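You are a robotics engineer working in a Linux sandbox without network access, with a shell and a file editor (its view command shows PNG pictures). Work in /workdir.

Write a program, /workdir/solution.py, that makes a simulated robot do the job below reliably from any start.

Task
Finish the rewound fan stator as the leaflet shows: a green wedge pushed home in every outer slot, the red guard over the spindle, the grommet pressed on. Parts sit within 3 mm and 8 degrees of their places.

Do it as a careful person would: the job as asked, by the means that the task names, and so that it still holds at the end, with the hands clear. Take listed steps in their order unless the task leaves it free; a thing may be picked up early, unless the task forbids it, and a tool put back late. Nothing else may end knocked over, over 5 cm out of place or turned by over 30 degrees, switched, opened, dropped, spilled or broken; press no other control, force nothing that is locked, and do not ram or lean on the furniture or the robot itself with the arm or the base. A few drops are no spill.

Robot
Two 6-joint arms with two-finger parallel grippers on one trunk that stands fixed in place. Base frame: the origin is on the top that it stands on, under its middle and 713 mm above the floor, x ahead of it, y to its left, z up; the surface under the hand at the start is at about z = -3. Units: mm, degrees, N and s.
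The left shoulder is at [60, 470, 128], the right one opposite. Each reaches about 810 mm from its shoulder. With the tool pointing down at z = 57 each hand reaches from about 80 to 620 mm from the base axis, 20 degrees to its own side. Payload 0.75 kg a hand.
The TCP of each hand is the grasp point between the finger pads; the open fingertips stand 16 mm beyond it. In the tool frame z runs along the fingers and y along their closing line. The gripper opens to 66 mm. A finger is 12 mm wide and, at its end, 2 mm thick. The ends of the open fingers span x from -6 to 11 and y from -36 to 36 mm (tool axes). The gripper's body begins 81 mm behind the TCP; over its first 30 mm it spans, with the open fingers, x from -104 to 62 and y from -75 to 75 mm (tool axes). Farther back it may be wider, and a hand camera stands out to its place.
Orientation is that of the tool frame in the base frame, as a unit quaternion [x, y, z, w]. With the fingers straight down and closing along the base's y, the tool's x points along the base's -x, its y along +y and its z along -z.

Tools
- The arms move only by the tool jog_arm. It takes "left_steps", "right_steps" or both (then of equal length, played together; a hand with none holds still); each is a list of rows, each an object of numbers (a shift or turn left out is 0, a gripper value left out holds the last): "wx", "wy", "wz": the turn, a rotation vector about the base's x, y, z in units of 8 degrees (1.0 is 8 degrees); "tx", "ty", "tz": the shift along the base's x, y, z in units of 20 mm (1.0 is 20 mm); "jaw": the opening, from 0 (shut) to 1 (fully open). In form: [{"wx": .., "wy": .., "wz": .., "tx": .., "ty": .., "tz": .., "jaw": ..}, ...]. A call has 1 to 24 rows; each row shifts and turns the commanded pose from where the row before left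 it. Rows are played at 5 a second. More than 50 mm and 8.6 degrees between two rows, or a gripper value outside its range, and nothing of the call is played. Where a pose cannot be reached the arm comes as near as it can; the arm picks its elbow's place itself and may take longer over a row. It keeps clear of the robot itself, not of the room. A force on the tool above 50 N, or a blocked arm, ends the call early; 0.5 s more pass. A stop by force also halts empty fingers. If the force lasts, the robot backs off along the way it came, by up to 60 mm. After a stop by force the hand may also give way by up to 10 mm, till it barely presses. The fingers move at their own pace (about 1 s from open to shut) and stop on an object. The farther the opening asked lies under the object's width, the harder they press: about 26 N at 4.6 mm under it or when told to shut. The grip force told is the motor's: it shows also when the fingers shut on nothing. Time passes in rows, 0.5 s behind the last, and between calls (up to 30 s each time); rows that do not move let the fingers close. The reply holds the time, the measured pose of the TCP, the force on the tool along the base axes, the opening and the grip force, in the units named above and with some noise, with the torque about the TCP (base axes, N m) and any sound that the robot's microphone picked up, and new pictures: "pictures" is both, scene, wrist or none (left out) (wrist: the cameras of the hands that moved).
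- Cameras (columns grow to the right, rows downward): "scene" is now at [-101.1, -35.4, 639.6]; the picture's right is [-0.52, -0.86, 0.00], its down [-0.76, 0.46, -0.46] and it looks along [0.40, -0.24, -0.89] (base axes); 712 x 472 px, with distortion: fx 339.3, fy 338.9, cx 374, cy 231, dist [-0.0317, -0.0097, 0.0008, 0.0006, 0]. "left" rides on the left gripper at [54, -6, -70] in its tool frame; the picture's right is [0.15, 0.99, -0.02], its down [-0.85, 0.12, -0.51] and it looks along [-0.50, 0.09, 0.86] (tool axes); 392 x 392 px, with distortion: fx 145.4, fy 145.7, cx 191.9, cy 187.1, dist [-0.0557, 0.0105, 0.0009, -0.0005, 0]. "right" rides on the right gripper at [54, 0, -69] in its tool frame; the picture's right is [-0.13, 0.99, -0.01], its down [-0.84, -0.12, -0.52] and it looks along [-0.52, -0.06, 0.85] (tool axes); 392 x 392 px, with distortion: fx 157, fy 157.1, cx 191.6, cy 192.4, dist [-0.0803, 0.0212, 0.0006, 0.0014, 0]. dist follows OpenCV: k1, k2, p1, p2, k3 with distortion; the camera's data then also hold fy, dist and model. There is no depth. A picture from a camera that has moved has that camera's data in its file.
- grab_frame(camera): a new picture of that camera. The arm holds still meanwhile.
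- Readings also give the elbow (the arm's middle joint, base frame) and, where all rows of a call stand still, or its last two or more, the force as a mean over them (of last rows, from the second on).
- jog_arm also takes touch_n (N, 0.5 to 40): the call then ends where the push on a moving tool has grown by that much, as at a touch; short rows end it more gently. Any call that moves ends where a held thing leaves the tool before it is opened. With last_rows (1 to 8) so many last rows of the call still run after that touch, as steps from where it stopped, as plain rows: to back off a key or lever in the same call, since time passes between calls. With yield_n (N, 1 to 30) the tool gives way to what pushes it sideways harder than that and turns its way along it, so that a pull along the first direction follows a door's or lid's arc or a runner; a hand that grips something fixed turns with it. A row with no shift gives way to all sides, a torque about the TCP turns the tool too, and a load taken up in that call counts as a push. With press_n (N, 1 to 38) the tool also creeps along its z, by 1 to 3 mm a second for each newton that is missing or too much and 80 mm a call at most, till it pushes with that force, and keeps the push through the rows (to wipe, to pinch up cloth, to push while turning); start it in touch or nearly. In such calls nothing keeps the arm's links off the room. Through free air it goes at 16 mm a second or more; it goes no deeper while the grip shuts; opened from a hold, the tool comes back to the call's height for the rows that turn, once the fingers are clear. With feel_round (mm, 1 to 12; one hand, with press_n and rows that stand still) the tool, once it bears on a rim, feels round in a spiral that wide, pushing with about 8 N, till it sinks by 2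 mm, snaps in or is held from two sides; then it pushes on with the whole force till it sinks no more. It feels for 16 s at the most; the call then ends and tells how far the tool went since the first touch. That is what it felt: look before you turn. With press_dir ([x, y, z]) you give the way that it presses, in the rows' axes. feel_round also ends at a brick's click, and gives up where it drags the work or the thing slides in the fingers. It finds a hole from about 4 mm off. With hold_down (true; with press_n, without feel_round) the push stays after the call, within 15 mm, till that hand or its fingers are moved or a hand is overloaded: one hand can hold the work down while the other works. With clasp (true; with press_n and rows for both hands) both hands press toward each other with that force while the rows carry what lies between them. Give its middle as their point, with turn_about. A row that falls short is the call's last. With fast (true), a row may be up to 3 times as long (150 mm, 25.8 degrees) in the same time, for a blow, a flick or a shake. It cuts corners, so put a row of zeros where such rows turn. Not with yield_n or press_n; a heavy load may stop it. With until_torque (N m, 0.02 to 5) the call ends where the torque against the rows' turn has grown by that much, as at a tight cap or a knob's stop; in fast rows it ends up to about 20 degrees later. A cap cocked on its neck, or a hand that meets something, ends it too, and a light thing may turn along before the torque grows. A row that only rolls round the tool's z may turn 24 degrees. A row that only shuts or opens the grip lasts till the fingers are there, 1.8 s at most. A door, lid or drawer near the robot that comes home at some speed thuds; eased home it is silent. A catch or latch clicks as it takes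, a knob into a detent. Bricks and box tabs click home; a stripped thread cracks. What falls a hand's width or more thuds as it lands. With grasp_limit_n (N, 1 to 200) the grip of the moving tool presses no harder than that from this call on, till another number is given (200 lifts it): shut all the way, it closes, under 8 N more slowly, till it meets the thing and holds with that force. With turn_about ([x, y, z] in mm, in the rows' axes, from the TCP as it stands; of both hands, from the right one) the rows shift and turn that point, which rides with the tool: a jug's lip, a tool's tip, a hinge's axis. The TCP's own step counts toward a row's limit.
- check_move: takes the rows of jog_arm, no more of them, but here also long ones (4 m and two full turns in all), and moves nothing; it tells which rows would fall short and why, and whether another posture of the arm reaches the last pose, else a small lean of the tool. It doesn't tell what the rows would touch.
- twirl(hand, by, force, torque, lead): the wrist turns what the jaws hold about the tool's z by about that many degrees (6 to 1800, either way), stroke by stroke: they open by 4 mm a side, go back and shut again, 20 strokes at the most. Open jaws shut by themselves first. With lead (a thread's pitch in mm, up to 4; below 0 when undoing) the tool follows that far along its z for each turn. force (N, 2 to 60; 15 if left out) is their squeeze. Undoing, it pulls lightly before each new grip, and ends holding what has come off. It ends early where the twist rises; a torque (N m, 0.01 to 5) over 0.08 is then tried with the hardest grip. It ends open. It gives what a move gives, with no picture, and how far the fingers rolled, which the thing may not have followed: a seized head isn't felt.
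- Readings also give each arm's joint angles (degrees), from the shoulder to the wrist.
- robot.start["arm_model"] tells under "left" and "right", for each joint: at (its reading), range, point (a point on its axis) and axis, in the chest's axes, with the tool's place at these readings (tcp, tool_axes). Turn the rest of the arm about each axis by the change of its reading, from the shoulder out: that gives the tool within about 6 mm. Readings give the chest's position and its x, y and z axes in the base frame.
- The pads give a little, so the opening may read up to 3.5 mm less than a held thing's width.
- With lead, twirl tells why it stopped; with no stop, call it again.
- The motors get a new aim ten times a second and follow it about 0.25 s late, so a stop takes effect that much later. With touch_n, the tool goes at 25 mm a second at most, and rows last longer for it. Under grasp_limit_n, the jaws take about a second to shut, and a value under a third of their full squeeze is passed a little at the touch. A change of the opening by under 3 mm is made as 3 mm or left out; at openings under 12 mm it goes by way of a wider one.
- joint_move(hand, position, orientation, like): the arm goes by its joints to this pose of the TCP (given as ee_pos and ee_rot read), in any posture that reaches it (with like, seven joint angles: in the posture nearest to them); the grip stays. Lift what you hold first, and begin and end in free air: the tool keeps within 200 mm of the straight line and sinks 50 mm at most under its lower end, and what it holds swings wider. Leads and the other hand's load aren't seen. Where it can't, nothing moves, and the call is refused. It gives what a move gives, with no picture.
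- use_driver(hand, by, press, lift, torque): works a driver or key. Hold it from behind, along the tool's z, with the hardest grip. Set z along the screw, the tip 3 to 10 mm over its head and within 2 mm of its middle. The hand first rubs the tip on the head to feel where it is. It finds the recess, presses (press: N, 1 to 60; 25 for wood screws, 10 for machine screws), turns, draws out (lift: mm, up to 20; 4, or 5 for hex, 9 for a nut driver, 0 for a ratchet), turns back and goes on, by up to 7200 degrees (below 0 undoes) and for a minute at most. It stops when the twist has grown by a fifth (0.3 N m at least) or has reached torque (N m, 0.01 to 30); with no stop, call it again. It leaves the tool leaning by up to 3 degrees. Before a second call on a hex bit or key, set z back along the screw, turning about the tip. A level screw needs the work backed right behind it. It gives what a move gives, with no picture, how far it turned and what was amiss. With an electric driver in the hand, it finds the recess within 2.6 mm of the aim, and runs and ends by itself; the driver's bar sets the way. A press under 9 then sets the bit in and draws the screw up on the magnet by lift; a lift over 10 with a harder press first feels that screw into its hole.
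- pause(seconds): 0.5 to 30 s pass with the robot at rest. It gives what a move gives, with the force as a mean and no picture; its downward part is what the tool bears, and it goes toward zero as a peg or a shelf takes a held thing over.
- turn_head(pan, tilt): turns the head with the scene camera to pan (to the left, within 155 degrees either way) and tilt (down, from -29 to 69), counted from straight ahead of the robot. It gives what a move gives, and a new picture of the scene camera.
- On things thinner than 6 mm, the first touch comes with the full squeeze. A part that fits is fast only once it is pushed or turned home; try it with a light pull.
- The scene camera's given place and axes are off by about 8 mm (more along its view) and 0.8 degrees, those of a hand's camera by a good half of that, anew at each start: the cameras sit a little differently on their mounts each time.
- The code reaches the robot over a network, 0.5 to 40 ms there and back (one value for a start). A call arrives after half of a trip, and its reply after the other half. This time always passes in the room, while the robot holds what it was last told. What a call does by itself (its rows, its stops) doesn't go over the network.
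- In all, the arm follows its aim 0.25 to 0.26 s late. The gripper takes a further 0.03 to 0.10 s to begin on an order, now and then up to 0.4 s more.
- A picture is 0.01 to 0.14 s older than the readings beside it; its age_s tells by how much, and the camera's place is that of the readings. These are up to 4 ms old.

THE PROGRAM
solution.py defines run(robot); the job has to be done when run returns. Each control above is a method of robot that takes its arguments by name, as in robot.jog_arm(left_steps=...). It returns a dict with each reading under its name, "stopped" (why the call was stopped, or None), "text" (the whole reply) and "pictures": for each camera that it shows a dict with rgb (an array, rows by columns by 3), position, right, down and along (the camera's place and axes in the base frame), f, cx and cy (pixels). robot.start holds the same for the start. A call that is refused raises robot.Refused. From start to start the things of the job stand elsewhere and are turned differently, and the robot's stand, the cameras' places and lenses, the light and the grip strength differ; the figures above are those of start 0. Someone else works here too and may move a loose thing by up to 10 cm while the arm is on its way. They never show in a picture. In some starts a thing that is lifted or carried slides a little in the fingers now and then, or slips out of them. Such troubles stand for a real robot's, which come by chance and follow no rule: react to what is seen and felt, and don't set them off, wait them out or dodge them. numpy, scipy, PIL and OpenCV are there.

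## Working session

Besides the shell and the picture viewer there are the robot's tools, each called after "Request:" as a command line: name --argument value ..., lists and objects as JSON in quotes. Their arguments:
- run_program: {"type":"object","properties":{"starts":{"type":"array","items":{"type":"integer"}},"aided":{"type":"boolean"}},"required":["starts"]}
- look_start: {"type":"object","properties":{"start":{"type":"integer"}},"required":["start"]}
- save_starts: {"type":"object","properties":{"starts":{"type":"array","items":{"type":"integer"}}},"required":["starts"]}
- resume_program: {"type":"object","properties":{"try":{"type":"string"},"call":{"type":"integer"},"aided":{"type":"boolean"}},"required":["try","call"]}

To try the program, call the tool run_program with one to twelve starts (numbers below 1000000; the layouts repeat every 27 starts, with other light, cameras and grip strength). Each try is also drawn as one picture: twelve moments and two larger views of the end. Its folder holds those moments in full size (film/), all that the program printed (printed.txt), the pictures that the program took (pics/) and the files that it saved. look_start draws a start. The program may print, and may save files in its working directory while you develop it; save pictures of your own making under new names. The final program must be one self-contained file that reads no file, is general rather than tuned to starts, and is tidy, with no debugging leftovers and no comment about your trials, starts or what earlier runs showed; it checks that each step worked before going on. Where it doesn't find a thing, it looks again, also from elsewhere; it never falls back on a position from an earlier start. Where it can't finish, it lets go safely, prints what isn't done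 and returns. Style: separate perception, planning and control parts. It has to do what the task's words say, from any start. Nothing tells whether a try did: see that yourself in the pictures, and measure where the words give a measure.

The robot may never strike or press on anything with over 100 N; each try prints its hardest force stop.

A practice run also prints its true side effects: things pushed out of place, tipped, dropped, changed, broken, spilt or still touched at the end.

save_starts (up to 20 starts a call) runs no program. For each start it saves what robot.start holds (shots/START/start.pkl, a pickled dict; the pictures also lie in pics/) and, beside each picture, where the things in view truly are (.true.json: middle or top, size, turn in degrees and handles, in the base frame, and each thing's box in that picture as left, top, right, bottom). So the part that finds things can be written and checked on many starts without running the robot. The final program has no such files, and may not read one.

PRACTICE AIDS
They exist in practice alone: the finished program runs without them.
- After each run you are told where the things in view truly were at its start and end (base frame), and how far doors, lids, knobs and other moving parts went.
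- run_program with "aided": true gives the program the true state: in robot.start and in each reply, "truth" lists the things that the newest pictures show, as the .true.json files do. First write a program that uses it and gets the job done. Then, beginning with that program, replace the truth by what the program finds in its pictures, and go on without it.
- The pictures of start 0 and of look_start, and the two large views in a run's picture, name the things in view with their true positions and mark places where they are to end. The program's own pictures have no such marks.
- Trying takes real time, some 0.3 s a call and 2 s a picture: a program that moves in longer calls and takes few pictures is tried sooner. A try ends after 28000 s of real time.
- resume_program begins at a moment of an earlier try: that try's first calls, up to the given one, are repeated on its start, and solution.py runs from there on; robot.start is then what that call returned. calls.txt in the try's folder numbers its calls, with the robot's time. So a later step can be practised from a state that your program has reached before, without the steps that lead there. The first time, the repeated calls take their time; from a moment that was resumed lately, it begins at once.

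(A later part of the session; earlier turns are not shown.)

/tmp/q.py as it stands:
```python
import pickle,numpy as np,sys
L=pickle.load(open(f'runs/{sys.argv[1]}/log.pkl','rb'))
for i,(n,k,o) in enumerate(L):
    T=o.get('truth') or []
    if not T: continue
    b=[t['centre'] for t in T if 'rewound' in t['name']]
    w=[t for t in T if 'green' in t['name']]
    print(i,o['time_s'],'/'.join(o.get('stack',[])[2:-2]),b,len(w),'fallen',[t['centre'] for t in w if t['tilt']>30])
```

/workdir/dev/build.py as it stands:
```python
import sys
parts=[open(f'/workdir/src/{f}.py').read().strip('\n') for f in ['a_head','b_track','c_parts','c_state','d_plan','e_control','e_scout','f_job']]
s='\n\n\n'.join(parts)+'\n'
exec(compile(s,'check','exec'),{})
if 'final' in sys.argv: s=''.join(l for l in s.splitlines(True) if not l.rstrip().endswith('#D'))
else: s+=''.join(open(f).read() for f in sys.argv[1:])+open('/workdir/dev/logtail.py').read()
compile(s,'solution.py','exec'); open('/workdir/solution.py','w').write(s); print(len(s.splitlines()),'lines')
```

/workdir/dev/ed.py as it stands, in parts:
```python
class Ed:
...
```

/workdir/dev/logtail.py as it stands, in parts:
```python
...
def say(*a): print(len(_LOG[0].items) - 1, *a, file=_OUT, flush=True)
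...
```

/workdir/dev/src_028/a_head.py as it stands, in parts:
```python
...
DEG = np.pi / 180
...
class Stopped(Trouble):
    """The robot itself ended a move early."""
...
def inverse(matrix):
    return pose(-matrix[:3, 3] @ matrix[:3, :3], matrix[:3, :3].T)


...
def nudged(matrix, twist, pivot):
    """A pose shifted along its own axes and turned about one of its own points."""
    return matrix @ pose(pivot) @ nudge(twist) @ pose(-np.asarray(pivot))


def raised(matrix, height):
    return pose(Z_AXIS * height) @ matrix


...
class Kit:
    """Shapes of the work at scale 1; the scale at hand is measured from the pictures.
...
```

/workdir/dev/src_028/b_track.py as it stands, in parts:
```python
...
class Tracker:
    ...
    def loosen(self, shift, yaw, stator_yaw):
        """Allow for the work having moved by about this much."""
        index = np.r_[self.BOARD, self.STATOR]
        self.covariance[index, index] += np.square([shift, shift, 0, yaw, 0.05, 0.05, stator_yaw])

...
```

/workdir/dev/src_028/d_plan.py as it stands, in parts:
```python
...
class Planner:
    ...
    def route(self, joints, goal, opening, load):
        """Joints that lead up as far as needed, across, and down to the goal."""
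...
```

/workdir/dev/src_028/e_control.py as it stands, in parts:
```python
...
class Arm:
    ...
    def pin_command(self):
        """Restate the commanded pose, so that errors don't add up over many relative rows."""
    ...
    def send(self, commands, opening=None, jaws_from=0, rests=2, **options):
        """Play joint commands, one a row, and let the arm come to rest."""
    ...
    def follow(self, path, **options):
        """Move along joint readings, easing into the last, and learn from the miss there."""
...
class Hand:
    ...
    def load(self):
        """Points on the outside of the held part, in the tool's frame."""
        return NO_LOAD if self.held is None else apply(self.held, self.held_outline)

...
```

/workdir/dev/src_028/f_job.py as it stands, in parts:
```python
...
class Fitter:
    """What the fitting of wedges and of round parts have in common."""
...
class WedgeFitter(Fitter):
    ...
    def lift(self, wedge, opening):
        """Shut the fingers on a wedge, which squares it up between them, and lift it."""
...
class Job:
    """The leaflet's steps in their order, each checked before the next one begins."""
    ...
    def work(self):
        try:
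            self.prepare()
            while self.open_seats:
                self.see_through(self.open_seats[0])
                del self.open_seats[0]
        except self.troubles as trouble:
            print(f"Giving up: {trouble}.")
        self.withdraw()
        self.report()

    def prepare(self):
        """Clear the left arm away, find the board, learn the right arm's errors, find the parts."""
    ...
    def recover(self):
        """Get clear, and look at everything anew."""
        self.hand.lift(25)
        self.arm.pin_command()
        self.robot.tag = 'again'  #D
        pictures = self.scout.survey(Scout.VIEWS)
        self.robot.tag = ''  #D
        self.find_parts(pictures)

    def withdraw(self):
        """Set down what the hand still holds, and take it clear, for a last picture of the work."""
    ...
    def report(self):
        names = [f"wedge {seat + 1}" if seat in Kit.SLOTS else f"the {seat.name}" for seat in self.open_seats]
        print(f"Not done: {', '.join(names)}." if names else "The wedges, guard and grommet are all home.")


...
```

```bash
cd /workdir && sed -i "s/o\['time_s'\]/o.get('time_s')/" /tmp/q.py && cp /tmp/q.py dev/when.py && python dev/when.py 029_start77 | cut -c1-260; python - <<'EOF'
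import pickle,numpy as np
np.set_printoptions(precision=2,suppress=True,linewidth=200)
L=pickle.load(open('/workdir/runs/029_start77/log.pkl','rb'))
for i in range(20,50):
    n,k,o=L[i]; s=o['state']; print(i,n,o['stack'][3:],o.get('right_wrist_force'),s[20:23],np.degrees(s[[23,0,1,2,3,4,5]]))
EOF
```

```text
0 0.0  [[235.0, -113.0, 62.0]] 12 fallen []
1 4.7  [[235.0, -113.0, 62.0]] 12 fallen []
2 None  [[235.0, -113.0, 62.0]] 12 fallen []
3 5.8  [[235.0, -113.0, 62.0]] 12 fallen []
4 10.4 calibrate/tour/travel [[235.0, -113.0, 62.0]] 12 fallen []
5 15.3 calibrate/tour/travel [[235.0, -113.0, 62.0]] 10 fallen []
6 20.1 calibrate/tour/travel [[235.0, -113.0, 62.0]] 12 fallen []
7 23.4 calibrate/tour/travel [[235.0, -113.0, 62.0]] 9 fallen []
8 26.2 calibrate/tour/travel [[235.0, -113.0, 62.0]] 9 fallen []
9 30.3 calibrate/tour/travel [[235.0, -113.0, 62.0]] 9 fallen []
10 35.8 calibrate/tour/travel [[235.0, -113.0, 62.0]] 9 fallen []
11 37.1 calibrate/tour/travel [[235.0, -113.0, 62.0]] 12 fallen []
12 42.5 calibrate/tour/travel [[235.0, -113.0, 62.0]] 12 fallen []
13 43.9 calibrate/tour/travel [[235.0, -113.0, 62.0]] 12 fallen []
14 46.9 calibrate/tour/travel [[235.0, -113.0, 62.0]] 12 fallen []
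15 50.6 calibrate/tour/travel [[235.0, -113.0, 62.0]] 11 fallen []
16 54.6 calibrate/tour/travel [[235.0, -113.0, 62.0]] 12 fallen []
17 78.1 travel [[235.0, -113.0, 62.0]] 9 fallen []
18 80.5 reach/slide [[235.0, -113.0, 62.0]] 9 fallen []
19 83.5 reach/lower [[235.0, -113.0, 62.0]] 9 fallen []
20 85.4 lift [[235.0, -113.0, 62.0]] 9 fallen []
21 88.1 lift/lift/slide [[235.0, -113.0, 62.0]] 9 fallen []
22 90.2 lift/lift/slide [[235.0, -113.0, 62.0]] 9 fallen []
23 93.1  [[235.0, -113.0, 62.0]] 9 fallen []
24 95.0 slide [[235.0, -113.0, 62.0]] 9 fallen []
25 96.7 relax [[235.0, -113.0, 62.0]] 9 fallen []
26 98.4  [[236.0, -109.0, 62.0]] 9 fallen [[218.0, 13.0, 8.0], [213.0, 39.0, 8.0], [262.0, -13.0, 8.0], [197.0, -280.0, 8.0], [218.0, -184.0, 8.0], [310.0, -291.0, 8.0]]
27 101.4 lift/slide [[236.0, -109.0, 62.0]] 9 fallen [[218.0, 13.0, 8.0], [213.0, 39.0, 8.0], [262.0, -13.0, 8.0], [197.0, -280.0, 8.0], [218.0, -184.0, 8.0], [310.0, -291.0, 8.0]]
28 104.1 lift/slide [[236.0, -109.0, 62.0]] 9 fallen [[218.0, 13.0, 8.0], [213.0, 39.0, 8.0], [262.0, -13.0, 8.0], [197.0, -280.0, 8.0], [218.0, -184.0, 8.0], [310.0, -291.0, 8.0]]
29 104.8  [[236.0, -109.0, 62.0]] 9 fallen [[218.0, 13.0, 8.0], [213.0, 39.0, 8.0], [262.0, -13.0, 8.0], [197.0, -280.0, 8.0], [218.0, -184.0, 8.0], [310.0, -291.0, 8.0]]
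30 108.8 survey/tour/travel [[236.0, -109.0, 62.0]] 12 fallen [[218.0, 13.0, 8.0], [213.0, 39.0, 8.0], [262.0, -13.0, 8.0], [197.0, -280.0, 8.0], [218.0, -184.0, 8.0], [310.0, -291.0, 8.0]]
31 113.7 survey/tour/travel [[236.0, -109.0, 62.0]] 11 fallen [[218.0, 13.0, 8.0], [213.0, 39.0, 8.0], [262.0, -13.0, 8.0], [197.0, -280.0, 8.0], [218.0, -184.0, 8.0], [310.0, -291.0, 8.0]]
32 118.5 survey/tour/travel [[236.0, -109.0, 62.0]] 12 fallen [[218.0, 13.0, 8.0], [213.0, 39.0, 8.0], [262.0, -13.0, 8.0], [197.0, -280.0, 8.0], [218.0, -184.0, 8.0], [310.0, -291.0, 8.0]]
33 121.7 survey/tour/travel [[236.0, -109.0, 62.0]] 9 fallen [[218.0, 13.0, 8.0], [213.0, 39.0, 8.0], [262.0, -13.0, 8.0], [197.0, -280.0, 8.0], [218.0, -184.0, 8.0], [310.0, -291.0, 8.0]]
34 124.5 survey/tour/travel [[236.0, -109.0, 62.0]] 9 fallen [[218.0, 13.0, 8.0], [213.0, 39.0, 8.0], [262.0, -13.0, 8.0], [197.0, -280.0, 8.0], [218.0, -184.0, 8.0], [310.0, -291.0, 8.0]]
35 128.5 survey/tour/travel [[236.0, -109.0, 62.0]] 9 fallen [[218.0, 13.0, 8.0], [213.0, 39.0, 8.0], [262.0, -13.0, 8.0], [197.0, -280.0, 8.0], [218.0, -184.0, 8.0], [310.0, -291.0, 8.0]]
36 134.0 survey/tour/travel [[236.0, -109.0, 62.0]] 9 fallen [[218.0, 13.0, 8.0], [213.0, 39.0, 8.0], [262.0, -13.0, 8.0], [197.0, -280.0, 8.0], [218.0, -184.0, 8.0], [310.0, -291.0, 8.0]]
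37 135.3 survey/tour/travel [[236.0, -109.0, 62.0]] 12 fallen [[218.0, 13.0, 8.0], [213.0, 39.0, 8.0], [262.0, -13.0, 8.0], [197.0, -280.0, 8.0], [218.0, -184.0, 8.0], [310.0, -291.0, 8.0]]
38 140.8 survey/tour/travel [[236.0, -109.0, 62.0]] 12 fallen [[218.0, 13.0, 8.0], [213.0, 39.0, 8.0], [262.0, -13.0, 8.0], [197.0, -280.0, 8.0], [218.0, -184.0, 8.0], [310.0, -291.0, 8.0]]
39 142.2 survey/tour/travel [[236.0, -109.0, 62.0]] 12 fallen [[218.0, 13.0, 8.0], [213.0, 39.0, 8.0], [262.0, -13.0, 8.0], [197.0, -280.0, 8.0], [218.0, -184.0, 8.0], [310.0, -291.0, 8.0]]
40 145.4 survey/tour/travel [[236.0, -109.0, 62.0]] 12 fallen [[218.0, 13.0, 8.0], [213.0, 39.0, 8.0], [262.0, -13.0, 8.0], [197.0, -280.0, 8.0], [218.0, -184.0, 8.0], [310.0, -291.0, 8.0]]
41 149.2 survey/tour/travel [[236.0, -109.0, 62.0]] 12 fallen [[218.0, 13.0, 8.0], [213.0, 39.0, 8.0], [262.0, -13.0, 8.0], [197.0, -280.0, 8.0], [218.0, -184.0, 8.0], [310.0, -291.0, 8.0]]
42 153.4 survey/tour/travel [[236.0, -109.0, 62.0]] 12 fallen [[218.0, 13.0, 8.0], [213.0, 39.0, 8.0], [262.0, -13.0, 8.0], [197.0, -280.0, 8.0], [218.0, -184.0, 8.0], [310.0, -291.0, 8.0]]
43 176.8 find_parts/survey/tour/travel [[236.0, -109.0, 62.0]] 11 fallen [[218.0, 13.0, 8.0], [213.0, 39.0, 8.0], [262.0, -13.0, 8.0], [197.0, -280.0, 8.0], [218.0, -184.0, 8.0], [310.0, -291.0, 8.0]]
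44 179.3 find_parts/survey/tour/travel [[236.0, -109.0, 62.0]] 12 fallen [[218.0, 13.0, 8.0], [213.0, 39.0, 8.0], [262.0, -13.0, 8.0], [197.0, -280.0, 8.0], [218.0, -184.0, 8.0], [310.0, -291.0, 8.0]]
45 188.9 find_parts/survey/tour/travel [[236.0, -109.0, 62.0]] 12 fallen [[218.0, 13.0, 8.0], [213.0, 39.0, 8.0], [262.0, -13.0, 8.0], [197.0, -280.0, 8.0], [218.0, -184.0, 8.0], [310.0, -291.0, 8.0]]
46 192.4 find_parts/survey/tour/travel [[236.0, -109.0, 62.0]] 9 fallen [[218.0, 13.0, 8.0], [213.0, 39.0, 8.0], [262.0, -13.0, 8.0], [197.0, -280.0, 8.0], [218.0, -184.0, 8.0], [310.0, -291.0, 8.0]]
47 194.8 find_parts/survey/tour/travel [[236.0, -109.0, 62.0]] 10 fallen [[218.0, 13.0, 8.0], [213.0, 39.0, 8.0], [262.0, -13.0, 8.0], [197.0, -280.0, 8.0], [218.0, -184.0, 8.0], [310.0, -291.0, 8.0]]
48 198.1 find_parts/survey/tour/travel [[236.0, -109.0, 62.0]] 9 fallen [[218.0, 13.0, 8.0], [213.0, 39.0, 8.0], [262.0, -13.0, 8.0], [197.0, -280.0, 8.0], [218.0, -184.0, 8.0], [310.0, -291.0, 8.0]]
49 229.1 attempt/pick/travel [[236.0, -109.0, 62.0]] 9 fallen [[218.0, 13.0, 8.0], [213.0, 39.0, 8.0], [262.0, -13.0, 8.0], [197.0, -280.0, 8.0], [218.0, -184.0, 8.0], [310.0, -291.0, 8.0]]
50 230.9 attempt/pick/lay_on_ledge/close_in/lift/slide [[236.0, -109.0, 62.0]] 9 fallen [[218.0, 13.0, 8.0], [213.0, 39.0, 8.0], [262.0, -13.0, 8.0], [197.0, -280.0, 8.0], [218.0, -184.0, 8.0], [310.0, -291.0, 8.0]]
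51 232.6 attempt/pick/lay_on_ledge/close_in/lift/slide [[236.0, -109.0, 62.0]] 9 fallen [[218.0, 13.0, 8.0], [213.0, 39.0, 8.0], [262.0, -13.0, 8.0], [197.0, -280.0, 8.0], [218.0, -184.0, 8.0], [310.0, -291.0, 8.0]]
52 234.5 attempt/pick/lay_on_ledge/travel [[236.0, -109.0, 62.0]] 9 fallen [[218.0, 13.0, 8.0], [213.0, 39.0, 8.0], [262.0, -13.0, 8.0], [197.0, -280.0, 8.0], [218.0, -184.0, 8.0], [310.0, -291.0, 8.0]]
53 236.2 attempt/pick/lay_on_ledge/reach/slide [[236.0, -109.0, 62.0]] 9 fallen [[218.0, 13.0, 8.0], [213.0, 39.0, 8.0], [262.0, -13.0, 8.0], [197.0, -280.0, 8.0], [218.0, -184.0, 8.0], [310.0, -291.0, 8.0]]
54 239.2 attempt/pick/lay_on_ledge/reach/lower [[236.0, -109.0, 62.0]] 9 fallen [[218.0, 13.0, 8.0], [213.0, 39.0, 8.0], [262.0, -13.0, 8.0], [197.0, -280.0, 8.0], [218.0, -184.0, 8.0], [310.0, -291.0, 8.0]]
55 240.7 attempt/pick/lay_on_ledge/reach [[236.0, -109.0, 62.0]] 9 fallen [[218.0, 13.0, 8.0], [213.0, 39.0, 8.0], [262.0, -13.0, 8.0], [197.0, -280.0, 8.0], [218.0, -184.0, 8.0], [310.0, -291.0, 8.0]]
56 242.2 attempt/pick/lay_on_ledge/push [[236.0, -109.0, 62.0]] 9 fallen [[218.0, 13.0, 8.0], [213.0, 39.0, 8.0], [262.0, -13.0, 8.0], [197.0, -280.0, 8.0], [218.0, -184.0, 8.0], [310.0, -291.0, 8.0]]
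57 243.8 attempt/pick/lay_on_ledge/push [[236.0, -109.0, 62.0]] 9 fallen [[218.0, 13.0, 8.0], [213.0, 39.0, 8.0], [262.0, -13.0, 8.0], [197.0, -280.0, 8.0], [218.0, -184.0, 8.0], [310.0, -291.0, 8.0]]
58 245.3 attempt/pick/lay_on_ledge/push [[236.0, -109.0, 62.0]] 9 fallen [[218.0, 13.0, 8.0], [213.0, 39.0, 8.0], [262.0, -13.0, 8.0], [252.0, -223.0, 8.0], [197.0, -280.0, 8.0], [218.0, -184.0, 8.0], [310.0, -291.0, 8.0]]
59 246.8 attempt/pick/lay_on_ledge/push [[236.0, -109.0, 62.0]] 9 fallen [[218.0, 13.0, 8.0], [213.0, 40.0, 8.0], [262.0, -13.0, 8.0], [252.0, -223.0, 8.0], [197.0, -280.0, 8.0], [218.0, -184.0, 8.0], [310.0, -291.0, 8.0]]
60 248.3 attempt/pick/lay_on_ledge/push [[236.0, -109.0, 62.0]] 9 fallen [[218.0, 13.0, 8.0], [213.0, 40.0, 8.0], [262.0, -13.0, 8.0], [252.0, -223.0, 8.0], [197.0, -280.0, 8.0], [218.0, -184.0, 8.0], [310.0, -291.0, 8.0]]
61 250.1 attempt/pick/lay_on_ledge/relax [[236.0, -109.0, 62.0]] 9 fallen [[218.0, 13.0, 8.0], [213.0, 40.0, 8.0], [262.0, -13.0, 8.0], [252.0, -223.0, 8.0], [197.0, -280.0, 8.0], [218.0, -184.0, 8.0], [310.0, -291.0, 8.0]]
62 251.6 attempt/pick/lay_on_ledge/lift [[236.0, -109.0, 62.0]] 9 fallen [[218.0, 13.0, 8.0], [213.0, 40.0, 8.0], [262.0, -13.0, 8.0], [252.0, -223.0, 8.0], [196.0, -280.0, 8.0], [218.0, -184.0, 8.0], [310.0, -291.0, 8.0]]
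63 254.3 attempt/pick/lay_on_ledge/lift/lift/slide [[236.0, -109.0, 62.0]] 9 fallen [[218.0, 13.0, 8.0], [213.0, 40.0, 8.0], [262.0, -13.0, 8.0], [252.0, -223.0, 8.0], [195.0, -281.0, 24.0], [218.0, -184.0, 8.0], [310.0, -291.0, 8.0]]
64 256.5 attempt/pick/lay_on_ledge/lift/lift/slide [[236.0, -109.0, 62.0]] 9 fallen [[218.0, 13.0, 8.0], [213.0, 40.0, 8.0], [262.0, -13.0, 8.0], [252.0, -223.0, 8.0], [195.0, -282.0, 53.0], [218.0, -184.0, 8.0], [310.0, -291.0, 8.0]]
65 260.7 attempt/pick/lay_on_ledge/set_down/travel [[236.0, -109.0, 62.0]] 9 fallen [[218.0, 13.0, 8.0], [213.0, 40.0, 8.0], [262.0, -13.0, 8.0], [252.0, -223.0, 8.0], [186.0, -247.0, 32.0], [218.0, -184.0, 8.0], [310.0, -291.0, 8.0]]
66 262.4 attempt/pick/lay_on_ledge/set_down/reach/slide [[236.0, -109.0, 62.0]] 9 fallen [[218.0, 13.0, 8.0], [213.0, 40.0, 8.0], [262.0, -13.0, 8.0], [252.0, -223.0, 8.0], [188.0, -245.0, 30.0], [218.0, -184.0, 8.0], [310.0, -291.0, 8.0]]
67 265.2 attempt/pick/lay_on_ledge/set_down/reach/lower [[236.0, -109.0, 62.0]] 9 fallen [[218.0, 13.0, 8.0], [213.0, 40.0, 8.0], [262.0, -13.0, 8.0], [252.0, -223.0, 8.0], [187.0, -247.0, 22.0], [218.0, -184.0, 8.0], [310.0, -291.0, 8.0]]
68 266.7 attempt/pick/lay_on_ledge/set_down/push [[236.0, -109.0, 62.0]] 9 fallen [[218.0, 13.0, 8.0], [213.0, 40.0, 8.0], [262.0, -13.0, 8.0], [252.0, -223.0, 8.0], [187.0, -247.0, 20.0], [218.0, -184.0, 8.0], [310.0, -291.0, 8.0]]
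69 268.2 attempt/pick/lay_on_ledge/set_down/push [[236.0, -109.0, 62.0]] 9 fallen [[218.0, 13.0, 8.0], [213.0, 40.0, 8.0], [262.0, -13.0, 8.0], [252.0, -223.0, 8.0], [187.0, -246.0, 19.0], [218.0, -184.0, 8.0], [310.0, -291.0, 8.0]]
70 269.8 attempt/pick/lay_on_ledge/set_down/push [[236.0, -109.0, 62.0]] 9 fallen [[218.0, 13.0, 8.0], [213.0, 40.0, 8.0], [262.0, -13.0, 8.0], [252.0, -223.0, 8.0], [186.0, -247.0, 18.0], [218.0, -184.0, 8.0], [310.0, -291.0, 8.0]]
71 271.3 attempt/pick/lay_on_ledge/set_down/push [[236.0, -109.0, 62.0]] 9 fallen [[218.0, 13.0, 8.0], [213.0, 40.0, 8.0], [262.0, -13.0, 8.0], [252.0, -223.0, 8.0], [187.0, -247.0, 17.0], [218.0, -184.0, 8.0], [310.0, -291.0, 8.0]]
72 272.8 attempt/pick/lay_on_ledge/set_down/push [[236.0, -109.0, 62.0]] 9 fallen [[218.0, 13.0, 8.0], [213.0, 40.0, 8.0], [262.0, -13.0, 8.0], [252.0, -223.0, 8.0], [187.0, -247.0, 16.0], [218.0, -184.0, 8.0], [310.0, -291.0, 8.0]]
73 274.3 attempt/pick/lay_on_ledge/set_down/push [[236.0, -109.0, 62.0]] 9 fallen [[218.0, 13.0, 8.0], [213.0, 40.0, 8.0], [262.0, -13.0, 8.0], [252.0, -223.0, 8.0], [186.0, -247.0, 15.0], [218.0, -184.0, 8.0], [310.0, -291.0, 8.0]]
74 275.9 attempt/pick/lay_on_ledge/set_down/push [[236.0, -109.0, 62.0]] 9 fallen [[218.0, 13.0, 8.0], [213.0, 40.0, 8.0], [262.0, -13.0, 8.0], [252.0, -223.0, 8.0], [186.0, -247.0, 13.0], [218.0, -184.0, 8.0], [310.0, -291.0, 8.0]]
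75 277.4 attempt/pick/lay_on_ledge/set_down/push [[236.0, -109.0, 62.0]] 9 fallen [[218.0, 13.0, 8.0], [213.0, 40.0, 8.0], [262.0, -13.0, 8.0], [252.0, -223.0, 8.0], [187.0, -247.0, 12.0], [218.0, -184.0, 8.0], [310.0, -291.0, 8.0]]
76 278.9 attempt/pick/lay_on_ledge/set_down/push [[236.0, -109.0, 62.0]] 9 fallen [[218.0, 13.0, 8.0], [213.0, 40.0, 8.0], [262.0, -13.0, 8.0], [252.0, -223.0, 8.0], [186.0, -248.0, 10.0], [218.0, -184.0, 8.0], [310.0, -291.0, 8.0]]
77 280.4 attempt/pick/lay_on_ledge/set_down/push [[236.0, -109.0, 62.0]] 9 fallen [[218.0, 13.0, 8.0], [213.0, 40.0, 8.0], [262.0, -13.0, 8.0], [252.0, -223.0, 8.0], [187.0, -247.0, 8.0], [218.0, -184.0, 8.0], [310.0, -291.0, 8.0]]
78 282.2 attempt/pick/lay_on_ledge/set_down/let_go/relax [[236.0, -109.0, 62.0]] 9 fallen [[218.0, 13.0, 8.0], [213.0, 40.0, 8.0], [262.0, -13.0, 8.0], [252.0, -223.0, 8.0], [186.0, -247.0, 8.0], [218.0, -184.0, 8.0], [310.0, -291.0, 8.0]]
79 283.7 attempt/pick/lay_on_ledge/set_down/let_go [[236.0, -109.0, 62.0]] 9 fallen [[218.0, 13.0, 8.0], [213.0, 40.0, 8.0], [262.0, -13.0, 8.0], [252.0, -223.0, 8.0], [186.0, -247.0, 8.0], [218.0, -184.0, 8.0], [310.0, -291.0, 8.0]]
80 286.4 attempt/pick/lay_on_ledge/set_down/let_go/lift/slide [[236.0, -109.0, 62.0]] 9 fallen [[218.0, 13.0, 8.0], [213.0, 40.0, 8.0], [262.0, -13.0, 8.0], [252.0, -223.0, 8.0], [186.0, -247.0, 8.0], [218.0, -184.0, 8.0], [310.0, -291.0, 8.0]]
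81 288.2 attempt/pick/lay_on_ledge/close_in/lift/slide [[236.0, -109.0, 62.0]] 9 fallen [[218.0, 13.0, 8.0], [213.0, 40.0, 8.0], [262.0, -13.0, 8.0], [252.0, -223.0, 8.0], [186.0, -247.0, 8.0], [218.0, -184.0, 8.0], [310.0, -291.0, 8.0]]
82 289.9 attempt/pick/lay_on_ledge/close_in/lift/slide [[236.0, -109.0, 62.0]] 9 fallen [[218.0, 13.0, 8.0], [213.0, 40.0, 8.0], [262.0, -13.0, 8.0], [252.0, -223.0, 8.0], [186.0, -247.0, 8.0], [218.0, -184.0, 8.0], [310.0, -291.0, 8.0]]
83 294.8 attempt/pick/travel [[236.0, -109.0, 62.0]] 9 fallen [[218.0, 13.0, 8.0], [213.0, 40.0, 8.0], [262.0, -13.0, 8.0], [252.0, -223.0, 8.0], [186.0, -247.0, 8.0], [218.0, -184.0, 8.0], [310.0, -291.0, 8.0]]
84 297.1 attempt/pick/reach/slide [[236.0, -109.0, 62.0]] 9 fallen [[218.0, 13.0, 8.0], [213.0, 40.0, 8.0], [262.0, -13.0, 8.0], [252.0, -223.0, 8.0], [186.0, -247.0, 8.0], [218.0, -184.0, 8.0], [310.0, -291.0, 8.0]]
85 298.4 attempt/pick/reach/aim [[236.0, -109.0, 62.0]] 9 fallen [[218.0, 13.0, 8.0], [213.0, 40.0, 8.0], [262.0, -13.0, 8.0], [252.0, -223.0, 8.0], [186.0, -247.0, 8.0], [218.0, -184.0, 8.0], [310.0, -291.0, 8.0]]
86 301.1 attempt/pick/reach/lower [[236.0, -109.0, 62.0]] 9 fallen [[218.0, 13.0, 8.0], [213.0, 40.0, 8.0], [262.0, -13.0, 8.0], [252.0, -223.0, 8.0], [186.0, -247.0, 8.0], [218.0, -184.0, 8.0], [310.0, -291.0, 8.0]]
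87 302.7 attempt/pick/reach [[236.0, -109.0, 62.0]] 9 fallen [[218.0, 13.0, 8.0], [213.0, 40.0, 8.0], [262.0, -13.0, 8.0], [252.0, -223.0, 8.0], [186.0, -247.0, 8.0], [218.0, -184.0, 8.0], [310.0, -291.0, 8.0]]
88 304.2 attempt/pick/lift [[236.0, -109.0, 62.0]] 9 fallen [[218.0, 13.0, 8.0], [213.0, 40.0, 8.0], [262.0, -13.0, 8.0], [252.0, -223.0, 8.0], [186.0, -247.0, 8.0], [218.0, -184.0, 8.0], [310.0, -291.0, 8.0]]
89 306.9 attempt/pick/lift/lift/slide [[236.0, -109.0, 62.0]] 9 fallen [[218.0, 13.0, 8.0], [213.0, 40.0, 8.0], [262.0, -13.0, 8.0], [252.0, -223.0, 8.0], [185.0, -247.0, 24.0], [218.0, -184.0, 8.0], [310.0, -291.0, 8.0]]
90 309.1 attempt/pick/lift/lift/slide [[236.0, -109.0, 62.0]] 10 fallen [[218.0, 13.0, 8.0], [213.0, 40.0, 8.0], [262.0, -13.0, 8.0], [252.0, -223.0, 8.0], [185.0, -247.0, 54.0], [218.0, -184.0, 8.0], [310.0, -291.0, 8.0]]
91 309.9 attempt/insert [[236.0, -109.0, 62.0]] 10 fallen [[218.0, 13.0, 8.0], [213.0, 40.0, 8.0], [262.0, -13.0, 8.0], [252.0, -223.0, 8.0], [185.0, -247.0, 54.0], [218.0, -184.0, 8.0], [310.0, -291.0, 8.0]]
92 315.4 attempt/insert/carry_to/travel [[236.0, -109.0, 62.0]] 10 fallen [[218.0, 13.0, 8.0], [213.0, 40.0, 8.0], [262.0, -13.0, 8.0], [252.0, -223.0, 8.0], [218.0, -184.0, 8.0], [310.0, -291.0, 8.0]]
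93 317.3 attempt/insert/carry_to/travel [[236.0, -109.0, 62.0]] 10 fallen [[218.0, 13.0, 8.0], [213.0, 40.0, 8.0], [262.0, -13.0, 8.0], [252.0, -223.0, 8.0], [218.0, -184.0, 8.0], [310.0, -291.0, 8.0]]
94 319.5 attempt/insert/hover/slide [[236.0, -109.0, 62.0]] 12 fallen [[218.0, 13.0, 8.0], [213.0, 40.0, 8.0], [262.0, -13.0, 8.0], [252.0, -223.0, 8.0], [218.0, -184.0, 8.0], [310.0, -291.0, 8.0]]
95 320.9 attempt/insert/enter/aim [[236.0, -109.0, 62.0]] 12 fallen [[218.0, 13.0, 8.0], [213.0, 40.0, 8.0], [262.0, -13.0, 8.0], [252.0, -223.0, 8.0], [218.0, -184.0, 8.0], [310.0, -291.0, 8.0]]
96 323.6 attempt/insert/enter/lower [[236.0, -109.0, 62.0]] 12 fallen [[218.0, 13.0, 8.0], [213.0, 40.0, 8.0], [262.0, -13.0, 8.0], [252.0, -223.0, 8.0], [218.0, -184.0, 8.0], [310.0, -291.0, 8.0]]
97 325.1 attempt/insert/enter/push [[236.0, -109.0, 62.0]] 12 fallen [[218.0, 13.0, 8.0], [213.0, 40.0, 8.0], [262.0, -13.0, 8.0], [252.0, -223.0, 8.0], [218.0, -184.0, 8.0], [310.0, -291.0, 8.0]]
98 326.7 attempt/insert/enter/push [[236.0, -109.0, 62.0]] 12 fallen [[218.0, 13.0, 8.0], [213.0, 40.0, 8.0], [262.0, -13.0, 8.0], [252.0, -223.0, 8.0], [218.0, -184.0, 8.0], [310.0, -291.0, 8.0]]
99 328.2 attempt/insert/enter/push [[236.0, -109.0, 62.0]] 12 fallen [[218.0, 13.0, 8.0], [214.0, 40.0, 8.0], [262.0, -13.0, 8.0], [252.0, -223.0, 8.0], [218.0, -184.0, 8.0], [310.0, -291.0, 8.0]]
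100 329.8 attempt/insert/enter/push [[236.0, -109.0, 62.0]] 12 fallen [[218.0, 13.0, 8.0], [214.0, 40.0, 8.0], [262.0, -13.0, 8.0], [252.0, -223.0, 8.0], [218.0, -184.0, 8.0], [310.0, -291.0, 8.0]]
101 331.4 attempt/insert/push [[236.0, -109.0, 62.0]] 12 fallen [[218.0, 13.0, 8.0], [214.0, 39.0, 8.0], [262.0, -13.0, 8.0], [252.0, -223.0, 8.0], [218.0, -184.0, 8.0], [310.0, -291.0, 8.0]]
102 332.9 attempt/insert/push [[236.0, -109.0, 62.0]] 12 fallen [[218.0, 13.0, 8.0], [214.0, 39.0, 8.0], [262.0, -13.0, 8.0], [252.0, -223.0, 8.0], [218.0, -184.0, 8.0], [310.0, -291.0, 8.0]]
103 334.4 attempt/insert/push [[236.0, -109.0, 62.0]] 12 fallen [[218.0, 13.0, 8.0], [214.0, 39.0, 8.0], [262.0, -13.0, 8.0], [252.0, -223.0, 8.0], [218.0, -184.0, 8.0], [310.0, -291.0, 8.0]]
104 336.0 attempt/insert/push [[236.0, -109.0, 62.0]] 12 fallen [[218.0, 13.0, 8.0], [214.0, 39.0, 8.0], [262.0, -13.0, 8.0], [252.0, -223.0, 8.0], [218.0, -184.0, 8.0], [310.0, -291.0, 8.0]]
105 337.7 attempt/insert/let_go/relax [[236.0, -109.0, 62.0]] 12 fallen [[218.0, 13.0, 8.0], [214.0, 39.0, 8.0], [262.0, -13.0, 8.0], [252.0, -223.0, 8.0], [218.0, -184.0, 8.0], [310.0, -291.0, 8.0]]
106 339.2 attempt/insert/let_go [[236.0, -109.0, 62.0]] 12 fallen [[218.0, 13.0, 8.0], [214.0, 39.0, 8.0], [262.0, -13.0, 8.0], [252.0, -223.0, 8.0], [218.0, -184.0, 8.0], [310.0, -291.0, 8.0]]
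107 342.0 attempt/insert/let_go/lift/slide [[236.0, -109.0, 62.0]] 12 fallen [[218.0, 13.0, 8.0], [214.0, 39.0, 8.0], [262.0, -13.0, 8.0], [252.0, -223.0, 8.0], [218.0, -184.0, 8.0], [310.0, -291.0, 8.0]]
108 347.6 attempt/press/press_down/travel [[236.0, -109.0, 62.0]] 12 fallen [[218.0, 13.0, 8.0], [214.0, 39.0, 8.0], [262.0, -13.0, 8.0], [252.0, -223.0, 8.0], [218.0, -184.0, 8.0], [310.0, -291.0, 8.0]]
109 349.8 attempt/press/press_down/travel [[236.0, -109.0, 62.0]] 9 fallen [[218.0, 13.0, 8.0], [214.0, 39.0, 8.0], [262.0, -13.0, 8.0], [252.0, -223.0, 8.0], [218.0, -184.0, 8.0], [310.0, -291.0, 8.0]]
110 351.6 attempt/press/press_down/reach/slide [[236.0, -109.0, 62.0]] 9 fallen [[218.0, 13.0, 8.0], [214.0, 39.0, 8.0], [262.0, -13.0, 8.0], [252.0, -223.0, 8.0], [218.0, -184.0, 8.0], [310.0, -291.0, 8.0]]
111 354.3 attempt/press/press_down/reach/lower [[236.0, -109.0, 62.0]] 9 fallen [[218.0, 13.0, 8.0], [214.0, 39.0, 8.0], [262.0, -13.0, 8.0], [252.0, -223.0, 8.0], [218.0, -184.0, 8.0], [310.0, -291.0, 8.0]]
112 355.8 attempt/press/press_down/push [[236.0, -109.0, 62.0]] 9 fallen [[218.0, 13.0, 8.0], [214.0, 39.0, 8.0], [262.0, -13.0, 8.0], [252.0, -223.0, 8.0], [218.0, -184.0, 8.0], [310.0, -291.0, 8.0]]
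113 357.3 attempt/press/press_down/push [[236.0, -109.0, 62.0]] 9 fallen [[218.0, 13.0, 8.0], [214.0, 39.0, 8.0], [262.0, -13.0, 8.0], [252.0, -223.0, 8.0], [218.0, -184.0, 8.0], [310.0, -291.0, 8.0]]
114 358.9 attempt/press/press_down/push [[236.0, -109.0, 62.0]] 9 fallen [[218.0, 13.0, 8.0], [214.0, 39.0, 8.0], [262.0, -13.0, 8.0], [252.0, -223.0, 8.0], [218.0, -184.0, 8.0], [310.0, -291.0, 8.0]]
115 360.4 attempt/press/press_down/push [[236.0, -109.0, 62.0]] 9 fallen [[218.0, 13.0, 8.0], [214.0, 39.0, 8.0], [262.0, -13.0, 8.0], [252.0, -223.0, 8.0], [218.0, -184.0, 8.0], [310.0, -291.0, 8.0]]
116 361.9 attempt/press/press_down/push [[236.0, -109.0, 62.0]] 9 fallen [[218.0, 13.0, 8.0], [214.0, 40.0, 8.0], [262.0, -13.0, 8.0], [252.0, -223.0, 8.0], [218.0, -184.0, 8.0], [310.0, -291.0, 8.0]]
117 363.4 attempt/press/press_down/push [[236.0, -109.0, 62.0]] 9 fallen [[218.0, 13.0, 8.0], [214.0, 40.0, 8.0], [262.0, -13.0, 8.0], [252.0, -223.0, 8.0], [218.0, -184.0, 8.0], [310.0, -291.0, 8.0]]
118 365.0 attempt/press/press_down/push [[236.0, -109.0, 62.0]] 9 fallen [[218.0, 13.0, 8.0], [214.0, 40.0, 8.0], [262.0, -13.0, 8.0], [252.0, -223.0, 8.0], [218.0, -184.0, 8.0], [310.0, -291.0, 8.0]]
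119 366.7 attempt/press/press_down/relax [[236.0, -109.0, 62.0]] 9 fallen [[218.0, 13.0, 8.0], [214.0, 40.0, 8.0], [262.0, -13.0, 8.0], [252.0, -223.0, 8.0], [218.0, -184.0, 8.0], [310.0, -291.0, 8.0]]
120 369.4 attempt/press/press_down/lift/slide [[236.0, -109.0, 62.0]] 11 fallen [[218.0, 13.0, 8.0], [214.0, 40.0, 8.0], [262.0, -13.0, 8.0], [252.0, -223.0, 8.0], [218.0, -184.0, 8.0], [310.0, -291.0, 8.0]]
121 374.7 travel [[236.0, -109.0, 62.0]] 12 fallen [[218.0, 13.0, 8.0], [214.0, 40.0, 8.0], [262.0, -13.0, 8.0], [252.0, -223.0, 8.0], [218.0, -184.0, 8.0], [310.0, -291.0, 8.0]]
20 jog_arm ['set_jaws', 'send'] [-1.3, -2.5, 0.8] [ 234.86 -112.      5.87] [-81.87  -0.18   0.09   0.06   0.88  -0.08  -0.79]
21 jog_arm ['lift', 'slide', 'follow', 'send'] [-0.1, 1.1, -6.7] [ 234.86 -112.      5.87] [-81.87  -0.18   0.09   0.06   0.88  -0.08  -0.79]
22 jog_arm ['lift', 'slide', 'follow', 'send'] [-0.3, 0.0, -7.0] [ 234.86 -112.      5.87] [-81.87  -0.18   0.09   0.06   0.88  -0.08  -0.79]
23 jog_arm ['send'] [2.0, 1.6, 5.1] [ 234.88 -112.07    5.84] [-81.88  -0.19   0.09   0.07   0.88  -0.08  -0.79]
24 jog_arm ['follow', 'send'] [1.8, 2.9, 4.8] [ 234.88 -112.07    5.84] [-81.88  -0.19   0.09   0.07   0.88  -0.08  -0.79]
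25 jog_arm ['shift', 'send'] [-1.0, -2.3, -3.5] [ 234.88 -112.07    5.84] [-81.88  -0.19   0.09   0.07   0.88  -0.08  -0.79]
26 jog_arm ['send'] [3.8, 0.3, 2.1] [ 234.88 -112.07    5.84] [-81.88  -0.19   0.09   0.07   0.88  -0.08  -0.79]
27 jog_arm ['slide', 'follow', 'send'] [-1.0, -2.3, -7.1] [ 234.88 -112.07    5.84] [-81.88  -0.19   0.09   0.07   0.88  -0.08  -0.79]
28 jog_arm ['slide', 'follow', 'send'] [-0.9, -0.7, -8.7] [ 234.88 -112.07    5.84] [-81.88  -0.19   0.09   0.07   0.88  -0.08  -0.79]
29 joint_move [] [0.2, 0.1, -7.0] [ 234.88 -112.07    5.84] [-81.88  -0.19   0.09   0.07   0.88  -0.08  -0.79]
30 jog_arm ['tour', 'travel', 'follow', 'send'] [-4.8, -10.6, -4.5] [ 234.88 -112.07    5.84] [-81.88  -0.19   0.09   0.07   0.88  -0.08  -0.79]
31 jog_arm ['tour', 'travel', 'follow', 'send'] [1.3, 2.2, 5.5] [ 231.51 -109.98    6.59] [-81.27   0.37   0.07  -0.06   0.88   0.06  -0.82]
32 jog_arm ['tour', 'travel', 'follow', 'send'] [2.5, 3.1, 5.6] [210.6  -99.58   6.51] [-77.98   3.68   0.04   0.02   0.88   0.02  -0.83]
33 jog_arm ['tour', 'travel', 'follow', 'send'] [1.1, 2.0, 5.5] [202.33 -95.48   6.65] [-76.66   5.     0.05  -0.01   0.87   0.04  -0.83]
34 jog_arm ['tour', 'travel', 'follow', 'send'] [-8.4, -6.8, -3.0] [200.69 -94.69   6.59] [-76.41   5.25   0.06  -0.01   0.88   0.03  -0.82]
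35 jog_arm ['tour', 'travel', 'follow', 'send'] [7.1, 8.4, 3.5] [199.13 -93.86   6.59] [-76.16   5.51   0.07  -0.02   0.87   0.03  -0.83]
36 jog_arm ['tour', 'travel', 'follow', 'send'] [-6.3, -19.7, -7.4] [198.19 -93.57   6.42] [-76.06   5.63   0.05   0.03   0.88   0.01  -0.8 ]
37 jog_arm ['tour', 'travel', 'follow', 'send'] [-7.2, -20.5, -8.0] [198.19 -93.57   6.42] [-76.06   5.63   0.05   0.03   0.88   0.01  -0.8 ]
38 jog_arm ['tour', 'travel', 'follow', 'send'] [6.1, 16.2, 4.6] [197.26 -93.12   6.53] [-75.92   5.77   0.05   0.01   0.88   0.03  -0.81]
39 jog_arm ['tour', 'travel', 'follow', 'send'] [6.1, 15.9, 3.7] [197.26 -93.12   6.53] [-75.92   5.77   0.05   0.01   0.88   0.03  -0.81]
40 jog_arm ['tour', 'travel', 'follow', 'send'] [5.2, 17.3, 2.2] [197.2  -93.11   6.44] [-75.9    5.77   0.06   0.     0.88   0.04  -0.81]
41 jog_arm ['tour', 'travel', 'follow', 'send'] [8.1, 18.7, 2.2] [197.17 -93.03   6.53] [-75.87   5.77   0.06  -0.02   0.88   0.06  -0.82]
42 jog_arm ['tour', 'travel', 'follow', 'send'] [7.4, 14.6, 3.6] [197.17 -93.06   6.55] [-75.87   5.77   0.05  -0.02   0.88   0.06  -0.83]
43 jog_arm ['survey', 'tour', 'travel', 'follow', 'send'] [-5.9, -24.6, -6.6] [196.88 -92.91   6.57] [-75.82   5.81   0.05  -0.03   0.88   0.06  -0.82]
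44 jog_arm ['survey', 'tour', 'travel', 'follow', 'send'] [3.7, 19.9, 2.7] [197.01 -92.99   6.52] [-75.84   5.79   0.05  -0.01   0.88   0.05  -0.83]
45 jog_arm ['survey', 'tour', 'travel', 'follow', 'send'] [1.2, 8.2, 3.1] [196.97 -92.97   6.54] [-75.83   5.79   0.04  -0.01   0.87   0.05  -0.82]
46 jog_arm ['survey', 'tour', 'travel', 'follow', 'send'] [0.4, 4.7, 4.2] [196.77 -92.97   6.33] [-75.83   5.81   0.03   0.04   0.88   0.01  -0.8 ]
47 jog_arm ['survey', 'tour', 'travel', 'follow', 'send'] [6.1, 4.2, 0.9] [196.77 -93.04   6.3 ] [-75.84   5.81   0.02   0.06   0.87   0.01  -0.79]
48 jog_arm ['survey', 'tour', 'travel', 'follow', 'send'] [1.2, 0.6, 5.6] [196.99 -93.13   6.2 ] [-75.89   5.77   0.03   0.06   0.88  -0.    -0.79]
49 jog_arm ['pick', 'travel', 'follow', 'send'] [0.5, 2.1, 5.1] [197.15 -93.15   6.17] [-75.92   5.74   0.04   0.06   0.89  -0.01  -0.8 ]
```

```bash
cd /workdir && cat > /tmp/e1.py <<'EOF'
exec(open('/workdir/dev/ed.py').read())
e=Ed('f_job.py')
e('''        """Get clear, and look at everything anew."""
        self.hand.lift(25)
        self.arm.pin_command()
''','''        """Get clear, and look at everything anew; the board may have been nudged."""
        self.hand.lift(25)
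        self.arm.pin_command()
        self.hand.tracker.loosen(3, 1 * DEG, 1 * DEG)
''')
e('''            print(f"Giving up: {trouble}.")
        self.withdraw()
        self.report()
''','''            print(f"Giving up: {trouble}.")
        finally:
            self.withdraw()
            self.report()
''')
EOF
python /tmp/e1.py; cat > dev/slip.py <<'EOF'


_SLIPPED = set()
_carry = Fitter.carry_to
def _carry_to(self, seat):
    key = round(self.hand.held_outline.max())
    if key in _SLIPPED: return _carry(self, seat)
    _SLIPPED.add(key)
    st = self.arm.robot.start
    rng = np.random.default_rng(int(abs(st['right_wrist_force'][0]) * 100 + abs(st['left_wrist_force'][1]) * 1000) + key)
    hand = self.hand
    up, across, down = self.planner.route(self.arm.joints, raised(seat @ inverse(hand.held), self.HOVER + 10), self.arm.opening, hand.load)
    path = up + across
    n = int(rng.integers(0, len(path) - 1))
    if n: self.arm.follow(path[:n])
    say('NOTE slipping at', (hand.pose @ hand.held)[:3, 3])
    self.arm.send([], opening=self.arm.opening + 9, rests=3)
    self.arm.send([], opening=0, rests=1)
    raise Stopped('staged slip')
Fitter.carry_to = _carry_to
_jinit = Job.__init__
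def _jinit2(self, robot):
    _jinit(self, robot); self.open_seats = list(Kit.ROUND_PARTS); self.MOST_SETBACKS = 4
Job.__init__ = _jinit2
EOF
python dev/build.py dev/slip.py
```

```text
2114 lines
```

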